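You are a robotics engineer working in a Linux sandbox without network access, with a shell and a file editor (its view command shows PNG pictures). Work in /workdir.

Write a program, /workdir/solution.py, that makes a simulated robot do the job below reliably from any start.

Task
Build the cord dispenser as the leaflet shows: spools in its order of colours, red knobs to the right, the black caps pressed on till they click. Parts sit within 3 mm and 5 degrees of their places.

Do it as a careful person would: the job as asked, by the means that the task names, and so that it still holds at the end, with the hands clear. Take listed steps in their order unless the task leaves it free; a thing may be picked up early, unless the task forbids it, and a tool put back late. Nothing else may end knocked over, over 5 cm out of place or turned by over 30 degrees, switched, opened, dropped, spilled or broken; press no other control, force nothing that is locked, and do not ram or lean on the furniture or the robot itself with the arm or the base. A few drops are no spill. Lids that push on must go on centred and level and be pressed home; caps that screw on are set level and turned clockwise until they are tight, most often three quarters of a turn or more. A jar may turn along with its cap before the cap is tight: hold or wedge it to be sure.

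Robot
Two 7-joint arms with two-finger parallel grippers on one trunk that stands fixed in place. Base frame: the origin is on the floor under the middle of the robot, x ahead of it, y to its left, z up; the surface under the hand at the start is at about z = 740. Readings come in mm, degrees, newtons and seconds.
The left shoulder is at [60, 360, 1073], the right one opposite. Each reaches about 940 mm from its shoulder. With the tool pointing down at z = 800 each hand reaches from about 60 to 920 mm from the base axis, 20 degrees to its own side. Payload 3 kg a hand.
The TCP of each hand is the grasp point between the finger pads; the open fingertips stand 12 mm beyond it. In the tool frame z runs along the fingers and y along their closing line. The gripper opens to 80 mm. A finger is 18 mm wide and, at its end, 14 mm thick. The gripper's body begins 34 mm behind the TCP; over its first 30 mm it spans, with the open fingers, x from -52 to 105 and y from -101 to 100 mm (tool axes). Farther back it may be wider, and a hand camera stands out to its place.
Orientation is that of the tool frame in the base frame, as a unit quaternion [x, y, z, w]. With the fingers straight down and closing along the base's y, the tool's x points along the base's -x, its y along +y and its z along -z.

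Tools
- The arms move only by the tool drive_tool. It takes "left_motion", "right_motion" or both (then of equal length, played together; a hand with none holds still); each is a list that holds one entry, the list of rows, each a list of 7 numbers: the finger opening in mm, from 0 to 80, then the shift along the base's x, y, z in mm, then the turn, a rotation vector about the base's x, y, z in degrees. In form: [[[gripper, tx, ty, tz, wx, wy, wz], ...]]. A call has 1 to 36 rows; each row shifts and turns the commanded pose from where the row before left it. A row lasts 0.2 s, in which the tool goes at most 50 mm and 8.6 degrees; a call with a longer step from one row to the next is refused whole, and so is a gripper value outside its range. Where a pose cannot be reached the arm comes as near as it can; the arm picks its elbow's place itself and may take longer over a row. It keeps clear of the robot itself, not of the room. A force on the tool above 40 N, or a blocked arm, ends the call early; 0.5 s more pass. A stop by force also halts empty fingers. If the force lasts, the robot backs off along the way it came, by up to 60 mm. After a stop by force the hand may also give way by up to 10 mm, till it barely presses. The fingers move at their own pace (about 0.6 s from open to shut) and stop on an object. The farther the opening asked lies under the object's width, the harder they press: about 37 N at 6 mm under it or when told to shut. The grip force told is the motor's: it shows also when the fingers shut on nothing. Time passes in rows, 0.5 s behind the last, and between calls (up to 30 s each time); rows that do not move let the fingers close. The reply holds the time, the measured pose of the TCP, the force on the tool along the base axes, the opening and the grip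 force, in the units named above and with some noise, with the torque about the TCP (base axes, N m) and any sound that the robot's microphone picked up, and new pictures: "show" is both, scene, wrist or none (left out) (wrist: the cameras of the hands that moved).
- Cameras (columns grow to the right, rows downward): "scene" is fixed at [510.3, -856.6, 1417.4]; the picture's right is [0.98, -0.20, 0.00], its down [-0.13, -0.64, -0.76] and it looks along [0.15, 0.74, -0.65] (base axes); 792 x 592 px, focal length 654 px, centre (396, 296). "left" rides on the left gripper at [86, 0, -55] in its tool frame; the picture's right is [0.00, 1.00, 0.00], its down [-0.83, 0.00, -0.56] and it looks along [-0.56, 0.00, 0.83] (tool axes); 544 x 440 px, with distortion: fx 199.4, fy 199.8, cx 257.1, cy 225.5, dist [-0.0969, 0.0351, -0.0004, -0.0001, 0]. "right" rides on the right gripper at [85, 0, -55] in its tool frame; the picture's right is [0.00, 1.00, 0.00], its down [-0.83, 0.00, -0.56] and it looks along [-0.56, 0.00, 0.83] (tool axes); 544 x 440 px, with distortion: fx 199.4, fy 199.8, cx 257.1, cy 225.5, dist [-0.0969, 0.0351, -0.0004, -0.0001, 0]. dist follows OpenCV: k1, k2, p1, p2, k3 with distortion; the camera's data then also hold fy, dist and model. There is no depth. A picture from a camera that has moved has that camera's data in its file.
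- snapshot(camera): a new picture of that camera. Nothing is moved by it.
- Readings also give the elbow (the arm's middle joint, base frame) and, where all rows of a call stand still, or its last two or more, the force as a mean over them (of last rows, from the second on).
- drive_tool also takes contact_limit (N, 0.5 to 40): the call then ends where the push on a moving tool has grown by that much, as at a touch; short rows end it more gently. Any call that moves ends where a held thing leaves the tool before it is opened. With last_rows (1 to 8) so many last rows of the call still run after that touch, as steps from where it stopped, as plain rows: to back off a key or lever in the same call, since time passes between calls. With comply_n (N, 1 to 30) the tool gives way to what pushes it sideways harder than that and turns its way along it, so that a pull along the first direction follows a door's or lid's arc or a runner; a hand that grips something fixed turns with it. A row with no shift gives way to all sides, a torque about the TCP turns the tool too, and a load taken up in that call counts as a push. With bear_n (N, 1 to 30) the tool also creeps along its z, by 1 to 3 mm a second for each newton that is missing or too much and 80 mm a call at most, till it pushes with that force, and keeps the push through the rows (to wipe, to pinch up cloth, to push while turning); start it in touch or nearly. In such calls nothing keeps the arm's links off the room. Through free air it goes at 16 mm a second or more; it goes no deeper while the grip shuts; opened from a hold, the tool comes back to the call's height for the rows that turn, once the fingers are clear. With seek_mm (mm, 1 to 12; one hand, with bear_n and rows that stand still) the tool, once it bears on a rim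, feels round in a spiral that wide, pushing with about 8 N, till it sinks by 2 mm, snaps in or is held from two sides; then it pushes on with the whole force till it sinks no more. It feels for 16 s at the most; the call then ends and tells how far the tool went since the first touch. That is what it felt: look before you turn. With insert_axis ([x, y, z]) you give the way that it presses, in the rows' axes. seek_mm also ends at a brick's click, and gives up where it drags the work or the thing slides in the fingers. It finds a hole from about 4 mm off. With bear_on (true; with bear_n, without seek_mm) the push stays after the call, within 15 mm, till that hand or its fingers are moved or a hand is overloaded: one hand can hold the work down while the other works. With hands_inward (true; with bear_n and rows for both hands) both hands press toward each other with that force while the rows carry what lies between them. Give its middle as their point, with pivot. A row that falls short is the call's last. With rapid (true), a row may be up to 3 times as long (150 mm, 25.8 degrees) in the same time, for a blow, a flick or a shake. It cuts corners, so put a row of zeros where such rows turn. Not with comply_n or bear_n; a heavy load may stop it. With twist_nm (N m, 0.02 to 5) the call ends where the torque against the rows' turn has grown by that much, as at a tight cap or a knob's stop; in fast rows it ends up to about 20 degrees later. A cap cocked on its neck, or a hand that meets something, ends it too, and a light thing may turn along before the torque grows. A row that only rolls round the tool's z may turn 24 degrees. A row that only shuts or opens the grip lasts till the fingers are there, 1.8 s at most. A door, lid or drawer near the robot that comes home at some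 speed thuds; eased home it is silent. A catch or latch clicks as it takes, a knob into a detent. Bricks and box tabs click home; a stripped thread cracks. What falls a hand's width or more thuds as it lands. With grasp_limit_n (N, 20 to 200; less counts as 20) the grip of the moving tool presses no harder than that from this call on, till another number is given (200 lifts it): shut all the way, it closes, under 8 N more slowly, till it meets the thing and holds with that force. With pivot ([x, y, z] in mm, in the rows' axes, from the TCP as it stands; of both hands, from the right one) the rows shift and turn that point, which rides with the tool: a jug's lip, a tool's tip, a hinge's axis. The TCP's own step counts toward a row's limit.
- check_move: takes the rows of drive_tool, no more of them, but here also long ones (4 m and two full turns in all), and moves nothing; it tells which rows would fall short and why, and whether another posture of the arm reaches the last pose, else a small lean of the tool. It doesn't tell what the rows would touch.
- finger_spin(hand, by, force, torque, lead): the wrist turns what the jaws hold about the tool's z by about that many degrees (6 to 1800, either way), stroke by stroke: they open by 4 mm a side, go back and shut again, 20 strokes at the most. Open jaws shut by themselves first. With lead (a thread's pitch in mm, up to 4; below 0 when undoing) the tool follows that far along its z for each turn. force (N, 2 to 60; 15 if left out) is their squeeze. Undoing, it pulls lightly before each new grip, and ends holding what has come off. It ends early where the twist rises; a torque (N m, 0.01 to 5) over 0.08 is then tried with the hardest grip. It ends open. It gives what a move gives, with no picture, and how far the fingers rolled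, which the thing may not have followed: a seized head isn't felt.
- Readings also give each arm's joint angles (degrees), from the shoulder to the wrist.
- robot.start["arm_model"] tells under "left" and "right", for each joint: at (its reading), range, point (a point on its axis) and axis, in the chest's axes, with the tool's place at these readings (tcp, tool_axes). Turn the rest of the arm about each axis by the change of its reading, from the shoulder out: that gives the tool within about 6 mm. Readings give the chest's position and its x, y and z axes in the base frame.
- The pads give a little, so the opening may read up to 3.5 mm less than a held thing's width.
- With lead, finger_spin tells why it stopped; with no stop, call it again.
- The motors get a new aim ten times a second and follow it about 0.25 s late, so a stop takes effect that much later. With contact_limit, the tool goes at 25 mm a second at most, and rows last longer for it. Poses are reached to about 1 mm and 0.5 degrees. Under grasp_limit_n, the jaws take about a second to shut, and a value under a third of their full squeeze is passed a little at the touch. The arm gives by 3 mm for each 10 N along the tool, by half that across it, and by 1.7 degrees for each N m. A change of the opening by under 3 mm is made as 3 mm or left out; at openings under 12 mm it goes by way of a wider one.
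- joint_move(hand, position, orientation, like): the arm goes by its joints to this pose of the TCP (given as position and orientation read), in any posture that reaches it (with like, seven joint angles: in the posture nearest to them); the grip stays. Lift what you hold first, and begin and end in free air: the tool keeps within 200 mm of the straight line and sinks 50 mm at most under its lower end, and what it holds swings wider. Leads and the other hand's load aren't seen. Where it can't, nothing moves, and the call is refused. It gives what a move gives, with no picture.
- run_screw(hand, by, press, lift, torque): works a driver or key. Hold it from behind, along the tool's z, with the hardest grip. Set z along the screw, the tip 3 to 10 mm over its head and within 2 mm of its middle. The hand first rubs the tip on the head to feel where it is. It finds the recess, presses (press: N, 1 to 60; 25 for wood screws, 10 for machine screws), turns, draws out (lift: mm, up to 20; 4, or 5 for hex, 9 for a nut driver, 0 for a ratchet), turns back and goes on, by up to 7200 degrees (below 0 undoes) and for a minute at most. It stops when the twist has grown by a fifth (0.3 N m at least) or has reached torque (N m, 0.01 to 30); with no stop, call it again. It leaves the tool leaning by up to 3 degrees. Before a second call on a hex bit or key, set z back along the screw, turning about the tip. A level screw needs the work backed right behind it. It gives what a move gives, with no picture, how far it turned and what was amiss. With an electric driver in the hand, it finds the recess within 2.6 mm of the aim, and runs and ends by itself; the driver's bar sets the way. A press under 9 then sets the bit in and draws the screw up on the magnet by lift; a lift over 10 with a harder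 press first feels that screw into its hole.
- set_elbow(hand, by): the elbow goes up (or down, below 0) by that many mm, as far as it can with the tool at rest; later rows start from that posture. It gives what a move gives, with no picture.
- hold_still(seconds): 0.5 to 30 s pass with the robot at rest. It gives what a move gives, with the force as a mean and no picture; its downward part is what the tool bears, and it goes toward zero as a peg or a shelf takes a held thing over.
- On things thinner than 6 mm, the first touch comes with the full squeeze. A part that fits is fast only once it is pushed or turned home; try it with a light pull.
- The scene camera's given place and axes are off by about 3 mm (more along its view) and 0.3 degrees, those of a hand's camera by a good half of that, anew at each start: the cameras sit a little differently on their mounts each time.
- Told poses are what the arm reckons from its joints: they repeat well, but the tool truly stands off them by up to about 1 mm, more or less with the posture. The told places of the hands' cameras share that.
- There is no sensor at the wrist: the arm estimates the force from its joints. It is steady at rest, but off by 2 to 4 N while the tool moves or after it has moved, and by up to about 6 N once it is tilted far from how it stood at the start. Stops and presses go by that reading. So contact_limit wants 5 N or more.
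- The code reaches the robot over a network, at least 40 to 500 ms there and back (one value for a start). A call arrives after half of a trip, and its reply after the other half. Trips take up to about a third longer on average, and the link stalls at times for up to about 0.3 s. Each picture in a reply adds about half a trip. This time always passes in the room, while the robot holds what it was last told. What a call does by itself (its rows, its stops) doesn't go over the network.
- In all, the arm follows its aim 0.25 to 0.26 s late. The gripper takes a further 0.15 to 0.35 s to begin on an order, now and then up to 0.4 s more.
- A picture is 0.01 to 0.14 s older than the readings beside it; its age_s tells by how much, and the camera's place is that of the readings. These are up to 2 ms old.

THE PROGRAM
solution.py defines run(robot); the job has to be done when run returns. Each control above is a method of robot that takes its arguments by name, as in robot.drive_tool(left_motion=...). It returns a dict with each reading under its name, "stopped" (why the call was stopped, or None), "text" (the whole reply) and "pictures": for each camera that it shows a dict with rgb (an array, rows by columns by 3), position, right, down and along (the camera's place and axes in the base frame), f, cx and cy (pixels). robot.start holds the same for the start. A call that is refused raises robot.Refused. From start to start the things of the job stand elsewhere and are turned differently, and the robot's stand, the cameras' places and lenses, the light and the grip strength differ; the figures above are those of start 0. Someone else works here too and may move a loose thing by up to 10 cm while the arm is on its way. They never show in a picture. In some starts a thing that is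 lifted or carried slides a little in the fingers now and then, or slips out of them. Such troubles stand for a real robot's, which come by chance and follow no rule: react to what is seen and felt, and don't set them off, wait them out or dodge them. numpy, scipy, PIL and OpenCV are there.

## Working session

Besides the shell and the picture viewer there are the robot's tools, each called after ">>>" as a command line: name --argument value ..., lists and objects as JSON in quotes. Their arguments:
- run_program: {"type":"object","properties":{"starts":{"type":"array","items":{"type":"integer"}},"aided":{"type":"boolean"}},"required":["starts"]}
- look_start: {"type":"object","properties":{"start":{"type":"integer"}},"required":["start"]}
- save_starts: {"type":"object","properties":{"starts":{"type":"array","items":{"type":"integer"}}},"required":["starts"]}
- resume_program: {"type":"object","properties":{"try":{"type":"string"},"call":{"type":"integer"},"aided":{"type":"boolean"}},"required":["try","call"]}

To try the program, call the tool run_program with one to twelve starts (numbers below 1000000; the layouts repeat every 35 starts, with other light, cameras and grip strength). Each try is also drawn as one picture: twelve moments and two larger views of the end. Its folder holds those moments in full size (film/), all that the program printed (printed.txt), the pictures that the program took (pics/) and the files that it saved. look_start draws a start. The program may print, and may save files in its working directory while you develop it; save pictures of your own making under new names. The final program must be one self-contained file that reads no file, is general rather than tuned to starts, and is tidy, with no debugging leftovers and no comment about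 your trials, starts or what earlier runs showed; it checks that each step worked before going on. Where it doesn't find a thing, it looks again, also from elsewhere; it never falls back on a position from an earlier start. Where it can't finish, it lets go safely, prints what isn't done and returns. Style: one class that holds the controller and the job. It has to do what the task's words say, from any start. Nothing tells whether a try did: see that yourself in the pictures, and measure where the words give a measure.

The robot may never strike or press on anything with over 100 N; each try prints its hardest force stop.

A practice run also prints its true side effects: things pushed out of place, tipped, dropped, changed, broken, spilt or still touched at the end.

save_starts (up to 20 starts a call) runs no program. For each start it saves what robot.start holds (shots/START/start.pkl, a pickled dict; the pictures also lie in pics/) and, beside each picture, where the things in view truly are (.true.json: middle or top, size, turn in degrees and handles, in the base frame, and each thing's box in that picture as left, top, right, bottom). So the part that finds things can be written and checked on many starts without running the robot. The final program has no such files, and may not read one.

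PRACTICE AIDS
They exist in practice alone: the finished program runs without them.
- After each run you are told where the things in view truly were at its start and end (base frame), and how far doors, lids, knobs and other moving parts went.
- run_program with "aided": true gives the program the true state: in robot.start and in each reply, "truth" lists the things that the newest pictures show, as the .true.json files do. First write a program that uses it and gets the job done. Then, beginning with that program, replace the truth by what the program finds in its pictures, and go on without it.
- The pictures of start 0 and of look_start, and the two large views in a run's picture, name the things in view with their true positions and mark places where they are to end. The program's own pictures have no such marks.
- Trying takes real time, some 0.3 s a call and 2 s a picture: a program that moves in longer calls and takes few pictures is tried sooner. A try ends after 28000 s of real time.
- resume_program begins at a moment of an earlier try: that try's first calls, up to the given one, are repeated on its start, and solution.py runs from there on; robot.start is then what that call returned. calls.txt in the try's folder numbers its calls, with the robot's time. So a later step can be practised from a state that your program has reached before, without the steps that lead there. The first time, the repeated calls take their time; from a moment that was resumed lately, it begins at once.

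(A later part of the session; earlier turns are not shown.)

```bash
cd /workdir; cat dev/core.py
```

```text
from itertools import product
import cv2
import numpy as np
from scipy.spatial.transform import Rotation

HANDS = ("left", "right")
X, Y, Z = np.eye(3)
DOWN = np.diag([-1.0, 1.0, -1.0])

# The hand camera as it is meant to sit in the tool frame.
CAMERA_PLACE = np.array([85.0, 0.0, -55.0])
CAMERA_AXES = Rotation.from_euler("YZ", [-34.2, 90], degrees=True).as_matrix()
PALM_TINT = np.array([1.03, 1.0, 0.94])


class Record:
    """A plain bundle of named values."""

    def __init__(self, **values):
        self.__dict__.update(values)


# ---------------------------------------------------------------- geometry

def unit(v):
    return v / np.maximum(np.linalg.norm(v, axis=-1, keepdims=True), 1e-9)


def wrap(angle, period=360.0):
    return (angle + period / 2) % period - period / 2


def turned(rotvec):
    return Rotation.from_rotvec(np.radians(rotvec)).as_matrix()


def axes_of(heading, pitch=0.0, roll=0.0):
    """Axes whose x points along heading and rises by pitch, rolled about the level heading."""
    (ch, cp, cr), (sh, sp, sr) = np.cos(np.radians([heading, pitch, roll])), np.sin(np.radians([heading, pitch, roll]))
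    return (np.array([[ch, -sh, 0], [sh, ch, 0], [0, 0, 1]]) @ np.array([[1, 0, 0], [0, cr, -sr], [0, sr, cr]])
            @ np.array([[cp, 0, -sp], [0, 1, 0], [sp, 0, cp]]))


def pose_from(place, axes, near=0.0):
    """The pose (x, y, z, heading, pitch, roll) of a frame, its heading within half a turn of near."""
    level = np.hypot(axes[0, 1], axes[1, 1])
    if level > 1e-6:
        angles = np.arctan2([-axes[0, 1], axes[2, 0], axes[2, 1]], [axes[1, 1], axes[2, 2], level])
    else:
        angles = np.arctan2([axes[1, 0], 0, axes[2, 1]], [axes[0, 0], 1, 0])
    heading, pitch, roll = np.degrees(angles)
    return np.array([*place, near + wrap(heading - near), pitch, roll])


def pose_at(place, heading=0.0, pitch=0.0, roll=0.0):
    return np.array([*place, heading, pitch, roll], float)


def point_on(pose, local):
    return pose[:3] + np.asarray(local, float) @ axes_of(*pose[3:]).T


def point_in(pose, point):
    return (np.asarray(point, float) - pose[:3]) @ axes_of(*pose[3:])


def compose(pose, local):
    return pose_from(point_on(pose, local[:3]), axes_of(*pose[3:]) @ axes_of(*local[3:]), pose[3] + local[3])


def relative(pose, other):
    return pose_from(point_in(pose, other[:3]), axes_of(*pose[3:]).T @ axes_of(*other[3:]), other[3] - pose[3])


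def inverse(pose):
    return relative(pose, np.zeros(6))


def shifted(pose, shift):
    return pose + np.r_[shift, 0, 0, 0]


def distance(a, b):
    return np.linalg.norm(a[:3] - b[:3])


def angle_between(a, b):
    return np.degrees(np.arccos(np.clip((np.sum(axes_of(*a[3:]) * axes_of(*b[3:])) - 1) / 2, -1, 1)))


def blend(start, end, count):
    """So many poses from start to end, over which the lean and the twist about the leaning axis change evenly."""
    def split(pose):
        axes = axes_of(*pose[3:])
        lean = unit(np.cross(Z, axes[:, 2])) * np.degrees(np.arccos(min(axes[2, 2], 1)))
        return np.r_[pose[:3], lean, pose_from(pose[:3], turned(-lean) @ axes, pose[3])[3]]

    return np.array([pose_from(step[:3], turned(step[3:6]) @ axes_of(step[6]), step[6])
                     for step in np.linspace(split(start), split(end), count)])


def boxes_at(pose, shape, margin=0.0):
    """A shape is a list of boxes (middle, half size); placed at a pose, each becomes a row of middle, axes and half size."""
    axes = axes_of(*pose[3:])
    return np.array([[pose[:3] + axes @ middle, *axes.T, np.add(half, margin)] for middle, half in shape])


def heights(boxes):
    """The lowest and the highest point of these placed boxes."""
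    half = (np.abs(boxes[:, 1:4, 2]) * boxes[:, 4]).sum(1)
    return (boxes[:, 0, 2] - half).min(), (boxes[:, 0, 2] + half).max()


def overlap(these, those):
    """Whether any of these placed boxes cuts into any of those."""
    a, b = np.broadcast_arrays(these[:, None], those[None])
    across = np.cross(a[..., 1:4, None, :], b[..., None, 1:4, :]).reshape(*a.shape[:2], 9, 3)
    ways = np.concatenate([a[..., 1:4, :], b[..., 1:4, :], across], -2).swapaxes(-1, -2)
    gap = np.abs((a - b)[..., :1, :] @ ways) - sum(box[..., 4:, :] @ np.abs(box[..., 1:4, :] @ ways) for box in (a, b))
    return (gap.max(-1) < 1e-6).any()


# ----------------------------------------------------------------- cameras
# A hand's frame has x the way its camera faces, y along the closing line and z from the fingers to the wrist.

def white_balance(picture):
    """Gains that take out a hand camera's colour cast, judged by the grey palm at the foot of its picture."""
    rgb = np.asarray(picture["rgb"])
    rows, columns = rgb.shape[:2]
    palm = np.median(rgb[-rows // 11:-5, columns // 4:-columns // 4].reshape(-1, 3), 0) + 1
    return np.clip(PALM_TINT * palm[1] / palm, 0.75, 1.33)


def make_view(picture, tcp, opening, mount, gains=1.0):
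    told = Rotation.from_matrix(np.array([picture["right"], picture["down"], picture["along"]], float).T).as_matrix()
    rgb = (np.asarray(picture["rgb"]) * gains / 255).astype(np.float32)
    view = Record(
        rgb=rgb, light=cv2.GaussianBlur(rgb ** 2.2, (0, 0), 0.6),
        tcp=np.array(tcp, float), tool=told @ CAMERA_AXES.T, opening=opening, blocks=[], tints={},
        focal=np.array([picture["f"], picture.get("fy", picture["f"])]),
        centre=np.array([picture["cx"], picture["cy"]]), lens=np.array(picture.get("dist", np.zeros(5)), float))
    view.hand = pose_from(view.tcp, view.tool @ DOWN)
    return mounted(view, mount)


def mounted(view, mount):
    view.eye = view.tcp + view.tool @ (CAMERA_PLACE + mount[:3])
    view.axes = view.tool @ CAMERA_AXES @ turned(mount[3:])
    return view


def project(view, points):
    q = (points - view.eye) @ view.axes
    depth = np.maximum(q[..., 2], 1.0)
    x, y = q[..., 0] / depth, q[..., 1] / depth
    r = np.minimum(x * x + y * y, 9.0)
    k1, k2, p1, p2, k3 = view.lens
    gain = 1 + r * (k1 + r * (k2 + r * k3))
    return np.stack([x * gain + 2 * p1 * x * y + p2 * (r + 2 * x * x),
                     y * gain + p1 * (r + 2 * y * y) + 2 * p2 * x * y], -1) * view.focal + view.centre


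def ray_through(view, uv):
    (fx, fy), (cx, cy) = view.focal, view.centre
    flat = cv2.undistortPointsIter(np.reshape(uv, (-1, 1, 2)).astype(float), np.array([[fx, 0, cx], [0, fy, cy], [0, 0, 1]]),
                                   view.lens, None, None, (cv2.TERM_CRITERIA_COUNT, 25, 0))[:, 0]
    return np.c_[flat, np.ones(len(flat))] @ view.axes.T


def ground(view, uv, level):
    """Where the rays through these pixels meet the given height."""
    rays = ray_through(view, uv)
    return view.eye + rays * ((level - view.eye[2]) / np.minimum(rays[:, 2:], -0.02))


def behind(eye, points, pose, half):
    """Whether a box stands between the eye and each point."""
    start = point_in(pose, eye)
    way = point_in(pose, points) - start
    way = np.where(np.abs(way) < 1e-6, 1e-6, way)
    a, b = (-np.asarray(half) - start) / way, (np.asarray(half) - start) / way
    enter, leave = np.minimum(a, b).max(-1), np.maximum(a, b).min(-1)
    return (enter < leave) & (enter > 0) & (enter < 1)


def hand_screens(opening):
    """The boxes of the palm and the fingers that hide things from the hand's camera."""
    boxes = [((0, 0, 74), (28, 102, 41))]
    for side in (-1, 1):
        boxes += [((0, side * (opening / 2 + 8.6), -2), (11, 7.4, 11)), ((0, side * (opening / 2 + 16), 22), (13, 12, 14))]
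    return boxes


def in_sight(view, points):
    uv = project(view, points)
    seen = ((uv > 4) & (uv < np.array(view.rgb.shape[1::-1]) - 5)).all(-1)
    eye, local = point_in(view.hand, view.eye), point_in(view.hand, points)
    for middle, half in hand_screens(view.opening):
        seen &= ~behind(eye, local, pose_at(middle, 0), half)
    for pose, half in view.blocks:
        seen &= ~behind(view.eye, points, pose, half)
    return seen


def sample(image, uv):
    flat = uv.reshape(len(uv), -1, 2).astype(np.float32)
    values = cv2.remap(image, flat[..., 0], flat[..., 1], cv2.INTER_LINEAR, borderMode=cv2.BORDER_REPLICATE)
    return values.reshape(uv.shape[:-1] + image.shape[2:])


# ------------------------------------------------------------ edge fitting
# An outline is an array of rows: point, tangent, outward way, sign of the outward change (0: any), whether it shows.

def edge(a, b, out, count, sign=1, shows=True, inset=0.04):
    a, b = np.array(a, float), np.array(b, float)
    rows = np.empty((count, 11))
    rows[:, :3] = a + (b - a) * np.linspace(inset, 1 - inset, count)[:, None]
    rows[:, 3:] = [*(b - a) / np.linalg.norm(b - a), *out, sign, shows]
    return rows


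def arc(centre, u, v, radius, angles, out=None, sign=1, shows=True):
    c, s = np.cos(angles)[:, None], np.sin(angles)[:, None]
    rows = np.empty((len(angles), 11))
    rows[:, :3], rows[:, 3:6] = centre + radius * (c * u + s * v), c * v - s * u
    rows[:, 6:9] = c * u + s * v if out is None else out
    rows[:, 9], rows[:, 10] = sign, shows
    return rows


def placed(pose, parts):
    rows, axes = np.vstack(parts), axes_of(*pose[3:])
    rows[:, :9] = (rows[:, :9].reshape(-1, 3) @ axes.T).reshape(-1, 9)
    rows[:, :3] += pose[:3]
    return rows


def find_edges(view, image, outline, width, floor):
    """For each point of an outline the nearest clear edge across it: its place, normal and contrast."""
    points = outline[:, :3]
    uv = project(view, points)
    along = unit(project(view, points + 0.5 * outline[:, 3:6]) - uv)
    normal = np.stack([-along[:, 1], along[:, 0]], 1)
    normal *= np.where(((project(view, points + 0.5 * outline[:, 6:9]) - uv) * normal).sum(1) < 0, -1, 1)[:, None]
    steps = np.arange(-width - 2, width + 2.01, 0.5)
    grid = (uv[:, None, None] + steps[None, :, None, None] * normal[:, None, None]
            + np.array([-1.2, 0, 1.2])[None, None, :, None] * along[:, None, None])
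    profile = sample(image, grid).mean(2).reshape(len(uv), len(steps), -1)
    change = profile[:, 2:] - profile[:, :-2]
    sign = outline[:, 9:10]
    slope = np.where(sign == 0, np.sqrt((change ** 2).mean(2)), change.mean(2) * sign)
    contrast = slope / (np.abs(profile[:, 1:-1]).mean(2) + floor)
    steps = steps[1:-1]
    peak = np.zeros(slope.shape, bool)
    peak[:, 1:-1] = (slope[:, 1:-1] >= slope[:, :-2]) & (slope[:, 1:-1] > slope[:, 2:])
    merit = np.where(peak & (np.abs(steps) <= width), contrast * np.exp(-0.8 * (steps / width) ** 2), 0)
    row, best = np.arange(len(uv)), np.clip(merit.argmax(1), 1, len(steps) - 2)
    a, b, c = (slope[row, best + k] for k in (-1, 0, 1))
    offset = steps[best] + np.clip(0.25 * (a - c) / np.minimum(a - 2 * b + c, -1e-9), -0.5, 0.5)
    return uv + offset[:, None] * normal, normal, np.where(merit[row, best] > 0, contrast[row, best], 0)


def fit(views, model, guess, spread, channel=None, widths=(8, 6, 4, 3, 2), swell=0.01):
    """Adjusts the numbers in guess, each within about its spread, until model(numbers, view) lies on the edges seen.

    The edges are sought in the light, or in a channel that runs from about 0 to 1. They may all lie some swell pixels
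    outside or inside the outline. Returns the numbers and, for the worst view, the share of the outline that found an edge.
    """
    guess, spread = np.r_[guess, 0.0], np.r_[spread, swell]
    numbers, free = guess.copy(), np.flatnonzero(spread > 0)
    images = [channel(view) if channel else view.light for view in views]
    floor, weak = (0.7, 0.05) if channel else (0.015, 0.04)

    def misses(values):
        return [((project(view, model(values[:-1], view)[keep, :3]) - uv) * normal).sum(1) + values[-1]
                for view, (keep, uv, normal, _) in zip(views, found)]

    for width in widths:
        found = []
        for view, image in zip(views, images):
            outline = model(numbers[:-1], view)
            keep = (outline[:, 10] > 1) | (outline[:, 10] > 0) & in_sight(view, outline[:, :3])
            if keep.sum() < 6:
                return guess[:-1], 0.0
            found.append((keep, *find_edges(view, image, outline[keep], width, floor)))
        trust = np.concatenate([np.clip(f[3] / weak - 0.5, 0, 2) / 2 for f in found])
        miss = np.concatenate(misses(numbers))
        slopes = np.stack([(np.concatenate(misses(numbers + 0.02 * step)) - miss) / 0.02
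                           for step in np.eye(len(numbers))[free]], 1)
        for _ in range(4):
            weight = trust / (1 + (miss / max(0.3, width / 5)) ** 2) / 0.3 ** 2
            step = np.linalg.solve(slopes.T @ (slopes * weight[:, None]) + np.diag(spread[free] ** -2.0),
                                   slopes.T @ (weight * miss) + (numbers - guess)[free] / spread[free] ** 2)
            numbers[free] -= step
            miss = miss - slopes @ step
    return numbers[:-1], min(np.mean((np.abs(m) < 1.0) & (f[3] > weak)) for m, f in zip(misses(numbers), found))


# ---------------------------------------------------------------- outlines

PLINTH_HALF = np.array([91.8, 63.75])
PLINTH_HEIGHT = 28.0
SLOT_X = 73.5
CHEEK_HALF = np.array([50.0, 4.5, 30.5])
ROW_Y = 28.0
ROD_TIP = 179.0


def pad_outline(view):
    parts = []
    for side in (1, -1):
        inner, outer = side * (view.opening / 2 + 1), side * (view.opening / 2 + 9.4)
        parts += [edge((-8.75, inner, -9.57), (-8.75, outer, -9.57), -Z, 6, 1, 2, 0.2),
                  edge((-8.75, outer, -9.57), (-8.75, outer, 4.44), side * Y, 8, 1, 2, 0.15),
                  edge((-8.75, outer, 4.44), (10.93, outer, 4.44), side * Y, 8, 1, 2, 0.15),
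                  edge((10.93, inner, 4.44), (10.93, outer, 4.44), X, 6, 1, 2, 0.2)]
    return placed(view.hand, parts)


def plinth_outline(pose, view, open_slots=()):
    """The plinth's frame lies in the middle of its top, x to the right and y to the back."""
    (a, b), low, eye = PLINTH_HALF, -25.8, point_in(pose, view.eye)
    parts = []
    for s in (1, -1):
        parts += [edge((-a, s * b, 0), (a, s * b, 0), s * Y, 30, 1, eye[1] * s < b - 3),
                  edge((-a, s * b, low), (a, s * b, low), s * Y - Z, 30, 1, eye[1] * s > b + 15),
                  edge((s * a, -b, 0), (s * a, b, 0), s * X, 24, 1, eye[0] * s < a - 3),
                  edge((s * a, -b, low), (s * a, b, low), s * X - Z, 24, 1, eye[0] * s > a + 15)]
        for t in (1, -1):
            parts.append(edge((s * a, t * b, low + 2), (s * a, t * b, -2), s * X + t * Y, 5, 1,
                              (eye[0] * s > a) != (eye[1] * t > b)))
    for s in open_slots:
        inner, outer, half = s * 68.23, s * 80.5, 51.55
        parts += [edge((outer, -half, 0), (outer, half, 0), s * X, 16),
                  edge((inner, -half, 0), (inner, half, 0), -s * X, 16, 1, eye[0] * s > 38),
                  *(edge((inner, t * half, 0), (outer, t * half, 0), t * Y, 3) for t in (1, -1))]
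    return placed(pose, parts)


def cheek_outline(pose, view, sunk=13.0):
    """A cheek's frame lies in its middle, x along it and y through it; what lies more than sunk below that may be hidden."""
    eye, parts = point_in(pose, view.eye), []
    for k, count in enumerate((20, 5, 12)):
        along, u, v = np.roll(np.eye(3), -k, 0)
        for one, two in product((u, -u), (v, -v)):
            corner, half = (one + two) * CHEEK_HALF, along * CHEEK_HALF
            facing = max((eye - corner) @ one, (eye - corner) @ two) > 20
            parts.append(edge(corner - half, corner + half, one + two, count, 0, facing, 0.8 / count))
    for side in (1, -1):
        parts.append(arc((side * ROW_Y, np.copysign(CHEEK_HALF[1], eye[1]), 0.5), X, Z, 4.0, np.arange(12) * np.pi / 6, None, 0,
                         abs(unit(eye)[1]) > 0.4))
    outline = placed(pose, parts)
    outline[:, 10] *= outline[:, 2] > pose[2] - sunk
    return outline


def cylinder_outline(pose, view, half, radius, flange=0.0, sign=-1, count=10):
    """The outline of a cylinder along the x of pose; between flanges that stand so far above it only its near side shows."""
    eye = point_in(pose, view.eye)
    u = unit(eye * [0, 1, 1] + 1e-6 * Z)
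    v = np.cross(X, u)
    rim = np.arccos(min(radius / (np.hypot(*eye[1:]) + 1e-6), 0.9))
    parts = []
    for s in (-1, 1):
        side, facing = np.cos(rim) * u + s * np.sin(rim) * v, eye[0] * s > half
        angles = np.linspace(-0.8, 0.8, 13) * rim + np.pi * (facing and not flange)
        parts += [edge(radius * side - half * X, radius * side + half * X, side, count, sign, inset=1.5 / count),
                  arc(s * half * X, u, v, radius + flange * facing, angles, s * X, sign)]
    return placed(pose, parts)


def spool_outline(pose, view):
    return cylinder_outline(pose, view, 15.6, 13.9, 0.8)


def button_outline(pose, view, sign=-1):
    """The outline of a cap or of a rod's knob."""
    return cylinder_outline(pose, view, 8.4, 9.9, 0, sign)


def shaft_outline(pose, view):
    """A rod's frame lies in the middle of its knob, x toward its tip."""
    shaft = cylinder_outline(compose(pose, pose_at((100, 0, 0), 0)), view, 82, 3.3, 0, -1, 14)
    tip = cylinder_outline(compose(pose, pose_at((ROD_TIP - 3.7, 0, 0), 0)), view, 3, 3.1)
    return np.vstack([shaft[:14], shaft[27:41], tip[-13:]])
```

```bash
cd /workdir; cat dev/see.py
```

```text
from contextlib import suppress
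from itertools import combinations, islice, permutations, product
from core import *

# ------------------------------------------------------------ finding things

TABLE = 740.0
BOARD_TOP = TABLE + 8
SPOOL_CRADLE_LEVEL = TABLE + 25.3
ROD_CRADLE_LEVEL = TABLE + 26.6
PLINTH_TOP = TABLE + PLINTH_HEIGHT
SPOOL_BOARD_HALF = np.array([82.0, 122.0])
ROD_BOARD_HALF = np.array([105.0, 122.0])
LEAFLET_X = 980.0
WORKPLACE = np.array([[440.0, -760.0], [1000.0, 400.0]])


def darkness(view):
    return -np.log(view.light.mean(2) + 0.01)


def warmth(view):
    return 3 * np.log((view.light[..., 0] + 0.01) / (view.light[..., 2] + 0.01))


def slope_map(views, channel, top, foot, grain):
    """The workplace from above: how the channel changes along x and along y, no edge counting for more than a clear one.

    A thing that stands out in the channel shows its far edges at the height of its top and its near ones at its foot.
    """
    xs, ys = (np.arange(low, high, grain) for low, high in WORKPLACE.T)
    total, count = np.zeros((len(xs), len(ys), 2), np.float32), np.zeros((len(xs), len(ys), 1), np.float32)
    for view in views:
        image = channel(view).astype(np.float32)
        for level, side in ((top, 1), (foot, -1)):
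            points = np.stack([*np.meshgrid(xs, ys, indexing="ij"), np.full((len(xs), len(ys)), level)], -1)
            slopes = np.stack(np.gradient(cv2.GaussianBlur(sample(image, project(view, points)), (0, 0), 1.0)), -1)
            back = unit(view.eye - points)
            weight = cv2.erode(in_sight(view, points).astype(np.uint8), np.ones((5, 5), np.uint8))[..., None] * back[..., 2:] ** 4
            fits = side * (slopes * back[..., :2]).sum(-1, keepdims=True) > 0
            total += weight * fits * slopes / (np.linalg.norm(slopes, axis=-1, keepdims=True) + 0.08)
            count += weight / 2
    return total / (count + 0.02)


def find_rectangles(views, half, channel, levels, headings, count=1, grain=2.0):
    """The level rectangles of this size that stand out most in the channel, as poses of their tops; levels are those of top and foot."""
    slopes = slope_map(views, channel, *levels, grain)
    reach = int(np.hypot(*half) / grain) + 3
    grid = np.stack(np.meshgrid(*[np.arange(-reach, reach + 1) * grain] * 2, indexing="ij"), -1)
    scores = []
    for heading in headings:
        inside = np.clip((half - np.abs(grid @ axes_of(heading)[:2, :2])).min(-1) / (2 * grain) + 0.5, 0, 1)
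        scores.append(sum(cv2.filter2D(slopes[..., k], -1, np.gradient(inside, axis=k).astype(np.float32),
                                       borderType=cv2.BORDER_CONSTANT) for k in (0, 1)))
    scores, found = np.array(scores) * grain / (4 * half.sum()), []
    for _ in range(count):
        turn, i, j = np.unravel_index(scores.argmax(), scores.shape)
        found.append((pose_at((*WORKPLACE[0] + grain * np.array([i, j]), levels[0]), headings[turn]), scores.max()))
        scores[:, max(i - 8, 0):i + 9, max(j - 8, 0):j + 9] = -1
    return found


def find_table_edge(views, grain=2.0):
    """The table's near edge, as a pose on it whose x points into the table, and how clearly it shows."""
    slopes = slope_map(views, lambda view: warmth(view) - darkness(view) / 2, TABLE, TABLE, grain)[..., 0]
    ys, xs = np.arange(-500.0, 250.0, 5), np.arange(WORKPLACE[0, 0], 700, grain)
    lines = [(x, heading) for x in xs for heading in np.arange(-8, 8.1, 0.5)]
    cells = np.array([np.c_[ys, x - ys * np.tan(np.radians(heading))] for x, heading in lines])
    scores = sample(slopes, (cells - WORKPLACE[0, ::-1]) / grain).mean(1)
    x, heading = lines[scores.argmax()]
    return pose_at((x, 0, TABLE), heading), scores.max()


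# ---------------------------------------------------------- coloured things

# Hue, how far it may be off, and the least saturation.
TINTS = {"red": (0, 13, 0.48), "orange": (24, 8, 0.66), "yellow": (49, 9, 0.56),
         "green": (118, 30, 0.38), "blue": (224, 18, 0.45), "purple": (275, 20, 0.36)}


def ramp(values, width):
    return np.clip(values / width + 0.5, 0, 1)


def tinted(view, colour):
    """For each pixel how surely it has this colour, from 0 to 1."""
    if colour not in view.tints:
        hue, saturation, value = cv2.split(cv2.cvtColor(cv2.GaussianBlur(view.rgb, (0, 0), 0.7), cv2.COLOR_RGB2HSV))
        if colour == "black":
            value = value / cv2.blur(cv2.dilate(cv2.medianBlur(value, 5), np.ones((31, 31), np.uint8)), (41, 41))
            view.tints[colour] = ramp(0.36 + 0.26 * ramp(0.33 - saturation, 0.15) - value, 0.3)
        else:
            middle, play, least = TINTS[colour]
            view.tints[colour] = (ramp(play - np.abs(wrap(hue - middle)), play) * ramp(saturation - least, 0.3)
                                  * ramp(value - 0.06, 0.04))
    return view.tints[colour]


def patches(view, colour):
    """The middle and the hull of each solid patch of this colour."""
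    mask = cv2.morphologyEx((tinted(view, colour) > 0.45).astype(np.uint8), cv2.MORPH_OPEN, np.ones((2, 2), np.uint8))
    found = []
    for rim in cv2.findContours(mask, cv2.RETR_EXTERNAL, cv2.CHAIN_APPROX_NONE)[0]:
        hull, (left, top, width, height) = cv2.convexHull(rim)[:, 0], cv2.boundingRect(rim)
        inside = cv2.fillConvexPoly(np.zeros((height, width), np.uint8), hull - [left, top], 1) > 0
        solid = mask[top:top + height, left:left + width][inside].mean() > (0.7 if colour == "black" else 0.45)
        if solid and cv2.contourArea(hull) > 3:
            found.append((np.array(cv2.minAreaRect(hull)[0]) - 0.5, hull.astype(np.float32)))
    return found


def find_blobs(view, colour, level):
    """The place and the width of each patch of this colour, taken to lie at the given height."""
    blobs = []
    for middle, hull in patches(view, colour):
        place = ground(view, middle, level)[0]
        area = cv2.contourArea(ground(view, hull, level)[:, :2].astype(np.float32))
        if in_sight(view, place):
            blobs.append((place, np.sqrt(area * unit(view.eye - place)[2])))
    return blobs


def chroma(view, colour):
    """How strongly each pixel leans to this colour's hue; unlike tinted, it changes evenly across an edge."""
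    red, green, blue = cv2.split(cv2.GaussianBlur(view.rgb, (0, 0), 0.6))
    hue = np.radians(TINTS[colour][0])
    lean = (red - (green + blue) / 2) * np.cos(hue) + 0.866 * (green - blue) * np.sin(hue)
    return (1.5 * lean / (np.maximum(np.maximum(red, green), blue) + 0.1)).astype(np.float32)


def redness(view):
    red, green, blue = cv2.split(cv2.GaussianBlur(view.rgb, (0, 0), 0.6))
    return 1.2 * (red - 2 * green + blue) / (red + 0.25)


def rod_tint(view):
    """High on a red knob and on a steel shaft, which is cooler than the wood and the table round it."""
    return 2 * np.maximum(redness(view) - 0.15, 0) - np.minimum(warmth(view), 2.5) / 3


def shaft_heading(views, knob):
    """The way in which a shaft leads off from this place, and how clearly it does."""
    headings, scores = np.arange(-180.0, 180.0, 1.0), 0
    along = np.stack([np.cos(np.radians(headings)), np.sin(np.radians(headings)), np.full(len(headings), -0.015)], 1)[:, None]
    line = knob + along * np.arange(16.0, 172.0, 4)[:, None]
    for view in views:
        image, aside = cv2.GaussianBlur(rod_tint(view), (0, 0), 1.0), 8 * unit(np.cross(along, view.eye - line))
        middle, one, other = (sample(image, project(view, line + k * aside)) for k in (0, 1, -1))
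        stands_out = np.clip((middle - np.maximum(one, other)) / 0.1, 0, 1)
        scores = scores + (stands_out * in_sight(view, line)).mean(1) / len(views)
    return headings[scores.argmax()], scores.max()


def hollowness(view, cap, end):
    """How much darker than its rim the middle of this end of a cap is: near 0 at the closed end."""
    turn = np.arange(24) * np.pi / 12
    discs = np.array([[(8.5 * end, r * np.cos(a), r * np.sin(a)) for a in turn] for r in (1.5, 3.0, 4.5, 6.0)])
    value = sample(view.rgb.max(2), project(view, point_on(cap, discs)))
    return 1 - np.percentile(value[:3], 15) / np.percentile(value[2:], 70)


def read_leaflet(view):
    """The colours of the back row and of the front row, from left to right, in the leaflet's picture from above; and its y."""
    spots = {}
    for colour in TINTS:
        rays = np.array([ray_through(view, middle)[0] for middle, _ in patches(view, colour)]).reshape(-1, 3)
        upright = view.eye + rays * (LEAFLET_X - view.eye[0]) / np.maximum(rays[:, :1], 0.05)
        spots[colour] = (upright[:, 1:] * [-1, 1])[upright[:, 2] > TABLE - 20]
    if not all(map(len, spots.values())):
        return None
    grid = np.array([(column, row, 1) for row in (1, 0) for column in range(3)], float)
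    orders, best = np.array(list(permutations(range(6)))), (0.12, None)
    for seed in spots["purple"]:
        near = [group[np.argsort(np.linalg.norm(group - seed, axis=1))[:count]]
                for group, count in zip(spots.values(), (3, 2, 2, 1, 1, 1))]
        for six in product(*near):
            points = np.array(six)[orders]
            frames = np.linalg.pinv(grid) @ points
            across, up = frames[:, 0], frames[:, 1]
            square = (across[:, 0] > 4 * np.abs(across[:, 1])) & (up[:, 1] > 2 * np.abs(up[:, 0]))
            miss = np.where(square, np.abs(grid @ frames - points).max((1, 2)) / (np.abs(across[:, 0]) + 1e-6), 9)
            if miss.min() < best[0]:
                best = miss.min(), (np.array(list(spots))[orders[miss.argmin()]].reshape(2, 3).tolist(), -np.mean(six, 0)[0])
    return best[1]


# ------------------------------------------------------------ measuring parts
# Each measure takes the views, the part and a guess of its pose, and gives its pose and how well that fits.

def best_of(fits):
    return max(fits, key=lambda result: result[1])


def blob_near(view, part, place):
    """The place of the patch of the part's colour and size that lies nearest to this place, at its height."""
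    places = [spot for spot, width in find_blobs(view, part.colour, place[2]) if 0.6 < width / part.kind.blob < 1.35]
    return min(places, key=lambda spot: distance(spot, place), default=None)


def blob_centre(views, part, place):
    """Where the views' rays to the part's patch meet."""
    spots = [blob_near(view, part, place) for view in views]
    if any(spot is None or distance(spot, place) > 35 for spot in spots):
        return None
    across = [np.eye(3) - np.outer(way, way) for way in (unit(spot - view.eye) for spot, view in zip(spots, views))]
    return np.linalg.solve(sum(across) + 0.002 * np.eye(3), sum(a @ spot for a, spot in zip(across, spots)) + 0.002 * place)


def measure_cylinder(views, part, guess, outline):
    centre = blob_centre(views, part, guess[:3])
    if centre is None:
        return guess, 0.0
    pitches, spread = ((0, 35, -35), [6, 6, 6, 25, 8, 0]) if len(views) > 1 else ((0,), [6, 6, 0, 25, 0, 0])
    turns = [guess[3:5], (0, 90), *product((0, 45, 90, 135), pitches)]
    return best_of(fit(views, outline, pose_at(centre, *turn), spread, lambda view: tinted(view, part.colour), swell=0.7)
                   for turn in turns)


def at_rest(pose):
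    """A cylinder that is found nearly lying or nearly standing is just that."""
    way = axes_of(*pose[3:])[:, 0]
    heading, pitch = np.degrees([np.arctan2(way[1], way[0]), np.arcsin(np.clip(way[2], -1, 1))])
    return pose_at(pose[:3], heading, 0 if abs(pitch) < 7 else np.copysign(90, pitch) if abs(pitch) > 80 else pitch)


def measure_spool(views, part, guess):
    pose, score = measure_cylinder(views, part, guess, spool_outline)
    pose = at_rest(pose)
    cradled = abs(pose[2] - SPOOL_CRADLE_LEVEL) < 4 and not pose[4]
    if cradled:
        pose[2] = SPOOL_CRADLE_LEVEL
    spread = [3, 3, 0 if cradled or len(views) == 1 else 3, 5, 0, 0]
    return fit(views, spool_outline, pose, spread, lambda view: chroma(view, part.colour), (4, 3, 2), 0.7)[0], score


def coverage(view, colour, pose, half, radius):
    """How much of the side of a cylinder here has this colour; None if too little of it is in sight."""
    eye = point_in(pose, view.eye)
    angles = np.arctan2(eye[2], eye[1]) + np.linspace(-1, 1, 9)
    points = point_on(pose, [(x, radius * np.cos(a), radius * np.sin(a)) for x in np.linspace(-half, half, 9) for a in angles])
    points = points[in_sight(view, points)]
    return sample(tinted(view, colour), project(view, points)).mean() if len(points) > 45 else None


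def measure_cap(views, part, guess):
    rough = measure_cylinder(views, part, guess, lambda pose, view: cylinder_outline(pose, view, 7.4, 9.6))
    fine = fit(views, lambda pose, view: button_outline(pose, view, 1), at_rest(rough[0]), [2, 2, 2, 6, 3, 0], None, (4, 3, 2), 0.5)
    pose, score = fine if fine[1] > 0.6 else rough
    black = min(sample(tinted(view, "black"), project(view, point_on(pose, 5 * np.vstack([np.eye(3), -np.eye(3)])))).mean() for view in views)
    return at_rest(pose), score * min(black / 0.7, 1) * (rough[1] > 0)


def measure_knob(views, guess):
    return fit(views, button_outline, guess, [5, 5, 5 * (len(views) > 1), 0, 0, 0], redness, swell=0.5)


def on_line(rod, knob):
    """Whether a rod with its knob here has its tip in its holes."""
    if rod.goal is None:
        return False
    x, y, z = point_in(rod.goal, knob)
    return -166 < x < 8 and abs(y) < 4 - x / 25 and -4 + x / 16 < z < 4


def measure_rod(views, part, guess):
    centre = blob_centre(views, part, guess[:3])
    if centre is None:
        return guess, 0.0
    knob, score = measure_knob(views, pose_at(centre, guess[3]))
    if on_line(part, knob[:3]):
        return measure_knob(views, pose_at(knob[:3], part.goal[3]))
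    heading, clearness = shaft_heading(views, centre)
    knob, score = measure_knob(views, pose_at(centre, heading))
    pose, _ = best_of(fit(views, shaft_outline, knob + [0, 0, 0, 0, pitch, 0], [0, 0, 0, 3, 3, 0], rod_tint, swell=0.3)
                      for pitch in (0, -4, 4))
    if len(views) == 1 or abs(pose[2] - ROD_CRADLE_LEVEL) < 2 and abs(pose[4]) < 2:
        pose[[2, 4]] = ROD_CRADLE_LEVEL, 0
    return pose, score * (clearness > 0.35)


def find_holes(view, count=12):
    """The pixels of the small spots that are most clearly darker than light wood all round them."""
    red, _, blue = cv2.split(cv2.GaussianBlur(view.rgb, (0, 0), 0.9))
    rings = [cv2.circle(np.zeros((19, 19), np.uint8), (9, 9), radius, 1) for radius in (5, 8)]
    around = np.max([cv2.erode(red, ring) for ring in rings], 0)
    depth = (1 - red / (around + 0.01)) * (around > 0.4 * np.median(red)) * (cv2.blur(red - 1.2 * blue, (15, 15)) > 0)
    depth = cv2.GaussianBlur(np.maximum(depth, 0), (0, 0), 1.5)
    rows, columns = np.nonzero((depth == cv2.dilate(depth, np.ones((9, 9), np.uint8))) & (depth > 0.04))
    return np.c_[columns, rows][np.argsort(-depth[rows, columns])[:count]]


def cheeks_by_holes(view):
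    """The poses at which a cheek would show its holes at two of the view's dark spots."""
    levels = np.arange(TABLE + 4, TABLE + 75)
    for pair, pitch in product(combinations(ray_through(view, find_holes(view)), 2), (0, -12, 12)):
        ends = [view.eye + ray * ((levels + side * ROW_Y * np.sin(np.radians(pitch)) - view.eye[2]) / min(ray[2], -0.02))[:, None]
                for ray, side in zip(pair, (-1, 1))]
        miss = np.abs(np.linalg.norm(ends[1] - ends[0], axis=1) - 2 * ROW_Y)
        one, two = (end[miss.argmin()] for end in ends)
        heading = np.degrees(np.arctan2(*(two - one)[1::-1]))
        for roll in range(-90, 90, 10) if miss.min() < 1.5 else ():
            face = compose(pose_at((one + two) / 2, heading, pitch), pose_at((0, 0, 0), 0, 0, roll))
            pose = compose(face, pose_at(-np.copysign(CHEEK_HALF[1], point_in(face, view.eye)[1]) * Y))
            if abs(unit(point_in(pose, view.eye))[1]) > 0.2 and -6 < heights(boxes_at(pose, CHEEK.shape))[0] - TABLE < 50:
                yield pose


def cheek_support(views, pose, width):
    """The share of a cheek's outline that has a clear edge within so many pixels."""
    shares = []
    for view in views:
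        outline = cheek_outline(pose, view)
        outline = outline[(outline[:, 10] > 0) & in_sight(view, outline[:, :3])]
        shares.append(np.clip(find_edges(view, view.light, outline, width, 0.015)[2] / 0.08, 0, 1).mean() if len(outline) > 30 else 0)
    return np.mean(shares)


def fit_cheek(views, start, spread):
    def changed(numbers):
        return pose_from(start[:3] + numbers[:3], axes_of(*numbers[3:]) @ axes_of(*start[3:]), start[3])

    pose = changed(fit(views, lambda numbers, view: cheek_outline(changed(numbers), view), np.zeros(6), spread)[0])
    return pose, cheek_support(views, pose, 1.0)


def squared(pose):
    """A box that is found nearly square to the table is just that."""
    axes = axes_of(*pose[3:])
    nearest = np.abs(axes[2]).argmax()
    lean = np.degrees(np.cross(axes[:, nearest] * np.sign(axes[2, nearest]), Z))
    return pose_from(pose[:3], turned(lean) @ axes, pose[3]) if np.linalg.norm(lean) < 3 else pose


def seek_cheeks(views, known, count=10):
    """Measures the cheeks, other than the known ones, that the views' dark spots suggest, however they lie."""
    def new(pose):
        return all(distance(pose, taken) > 15 for taken in known)

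    poses = [pose for view in views for pose in cheeks_by_holes(view) if new(pose)]
    poses.sort(key=lambda pose: -cheek_support(views, pose, 2.5))
    return [(squared(pose), score) for pose, score in (fit_cheek(views, pose, [6] * 6) for pose in poses[:count]) if new(pose)]


def measure_cheek(views, guess, known):
    pose, score = best_of(fit_cheek(views, compose(guess, pose_at((0, aside, 0), turn)), [5, 5, 0, 3, 0, 0])
                          for aside in (0, -5, 5) for turn in (0, -3, 3))
    others = [fit_cheek(views, pose, [3] * 6)] + (seek_cheeks(views, known) if score < 0.75 else [])
    return best_of([(pose, score), *((squared(pose), score - 0.05) for pose, score in others)])


def measure_slide(view, part, gripped):
    """How a held cheek or rod now sits in the fingers, in which it may have sunk and tipped since it was gripped."""
    down = -axes_of(*view.hand[3:])[2] * [1, 0, 1]

    def held(numbers):
        sunk, tipped, ahead, aside, askew = numbers
        return compose(pose_at(sunk * down + ahead * np.cross(Y, down) + aside * Y, askew, tipped), gripped)

    def model(numbers, view):
        pose = compose(view.hand, held(numbers))
        if part.kind is CHEEK:
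            return cheek_outline(pose, view, np.inf)
        return np.vstack([button_outline(pose, view), shaft_outline(pose, view)])

    channel, sinks, tips = (None, (0, 5, 10, 15, 20), (0, -6, 6)) if part.kind is CHEEK else (rod_tint, (0, 4), (0, -2, 2, 4, 7, 11, 16))
    fits = [fit([view], model, [sunk, tipped, 0, 0, 0], [3, 2, 0.5, 0.7, 0.5], channel, (6, 4, 3, 2), 0.3)
            for sunk, tipped in product(sinks, tips)]
    (sunk, tipped, _, aside, askew), score = max(fits, key=lambda found: found[1] - 0.004 * np.abs(found[0][:2]).sum())
    if part.kind is CHEEK:
        return held([sunk * (abs(sunk) > 3.5), tipped * (abs(tipped) > 5), 0, 0, 0]), score
    slid = max(abs(sunk), abs(sunk + ROD_TIP * np.radians(tipped))) > 3
    return held([sunk * slid, tipped * slid, 0, aside, askew]), score


# --------------------------------------------------------------------- parts

def grasp(place, heading, pitch, width, penalty=0.0, give=0.0):
    """A hand's pose in a part's frame, with the part's width between the pads and what the grasp is worth to avoid.

    A part that is gripped askew may turn in the shutting fingers and so become narrower by give.
    """
    return Record(pose=pose_at(place, heading, pitch), width=width, penalty=penalty, give=give)


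def slanted(rise, heading, pitch, *rest):
    return grasp(axes_of(heading, pitch) @ (rise * Z), heading, pitch, *rest)


def over_cheek(along, pitch):
    """A grasp across the width of a cheek that lies flat, the fingertips just clear of the table."""
    rise = 12.3 * np.cos(np.radians(pitch)) + 9.3 * np.sin(np.radians(abs(pitch))) - 3.8
    return Record(pose=relative(pose_at((0, 0, 0), 0, 0, 90), pose_at((along, 0, rise), 0, pitch)), width=61, penalty=0, give=0)


ROLLS = [axes_of(0, 0, roll) for roll in (*range(-8, 9, 2), *range(10, 351, 5))]

# turns leave a part looking the same; rests are the height, pitch and roll at which it stays put on the table.
SPOOL = Record(
    shape=[((0, 0, 0), (22, 14.5, 9)), ((0, 0, 0), (22, 9, 14.5))], blob=29, measure=measure_spool,
    rests=[(14.5, 0, 0), (22.3, 90, 0)],
    turns=np.array([flip @ roll for flip in (axes_of(0), axes_of(180)) for roll in ROLLS]),
    grasps=[slanted(7.5, 0, 0, 28, 0), slanted(4, 90, 0, 44, 12), *(slanted(9, 0, pitch, 28, 5) for pitch in (-20, 20)),
            *(slanted(7, 0, pitch, 28, 15) for pitch in (-90, -60, -45, -30, 30, 45, 60))],
    spare_grasps=[slanted(11, 90, 0, 44, 20), slanted(18, 0, -90, 28, 20),
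                  *(grasp((x, 0, 9), 0, pitch, 28, 20) for x in (-13, 13) for pitch in (0, -25, 25)),
                  *(grasp((x, 0, 9), 0, 0, 29, 45) for x in (-22, 22))])
CAP = Record(
    shape=[((0, 0, 0), (9, 10, 10))], blob=19, measure=measure_cap, rests=[(10, 0, 0), (13.2, 30, 0), (13.2, -30, 0)],
    turns=np.array(ROLLS),
    grasps=[grasp((-1, 0, 8.3), 0, 0, 20), grasp((-1, 0, 8.3), 180, 0, 20, 15),
            *(slanted(10, heading, pitch, 20, 10) for heading in (0, 180) for pitch in (-45, 45))],
    spare_grasps=[*(slanted(8.3, heading, 0, 18, 15) for heading in (-90, 90)),
                  *(slanted(9, heading, pitch, 20, 15) for heading in (0, 180) for pitch in (-90, -20, 20)),
                  *(slanted(9, heading, pitch, 26, 45, 8) for heading in range(0, 360, 15) if heading % 90 for pitch in (0, -20))])
ROD = Record(
    shape=[((0, 0, 0), (9, 10, 10)), ((94, 0, 0), (85, 3.5, 3.5))], blob=19, measure=measure_rod, rests=[(10, -2.1, 0)],
    turns=np.array(ROLLS),
    grasps=[grasp((-7, 0, 3), 180, -50, 20), grasp((-7, 0, 3.5), 180, -42, 20, 25), grasp((0, 0, 5), 180, -10, 20, 40)],
    spare_grasps=[grasp((-5, 0, 7.5), 180, -50, 20), grasp((0, 0, 8), 0, 0, 20, 10),
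                  *(grasp((x, 0, 7), heading, 0, 7, 10) for x in (45, 75, 105, 130) for heading in (0, 180))])
CHEEK = Record(
    shape=[((0, 0, 0), CHEEK_HALF)], rests=[(30.5, 0, 0), (50, 90, 0), (4.5, 0, 90)],
    turns=np.array([axes_of(heading, pitch) for heading in (0, 180) for pitch in (0, 180)]),
    grasps=[grasp((0, 0, 11), 0, 8, 9), grasp((0, 0, 15), 0, 20, 9, 5), grasp((0, 0, 29), 0, 0, 9, 40)],
    spare_grasps=[grasp((28, 0, 14), 0, -45, 9, 30), grasp((-28, 0, 14), 0, 45, 9, 30),
                  *(grasp((x, 0, 22), 0, pitch, 9, 20) for x in (-30, 30) for pitch in (-20, 0, 20)),
                  *(over_cheek(x, pitch) for x, pitch in ((0, 0), (0, -20), (0, 20), (32, 0), (-32, 0), (32, -36), (32, -48)))])
```

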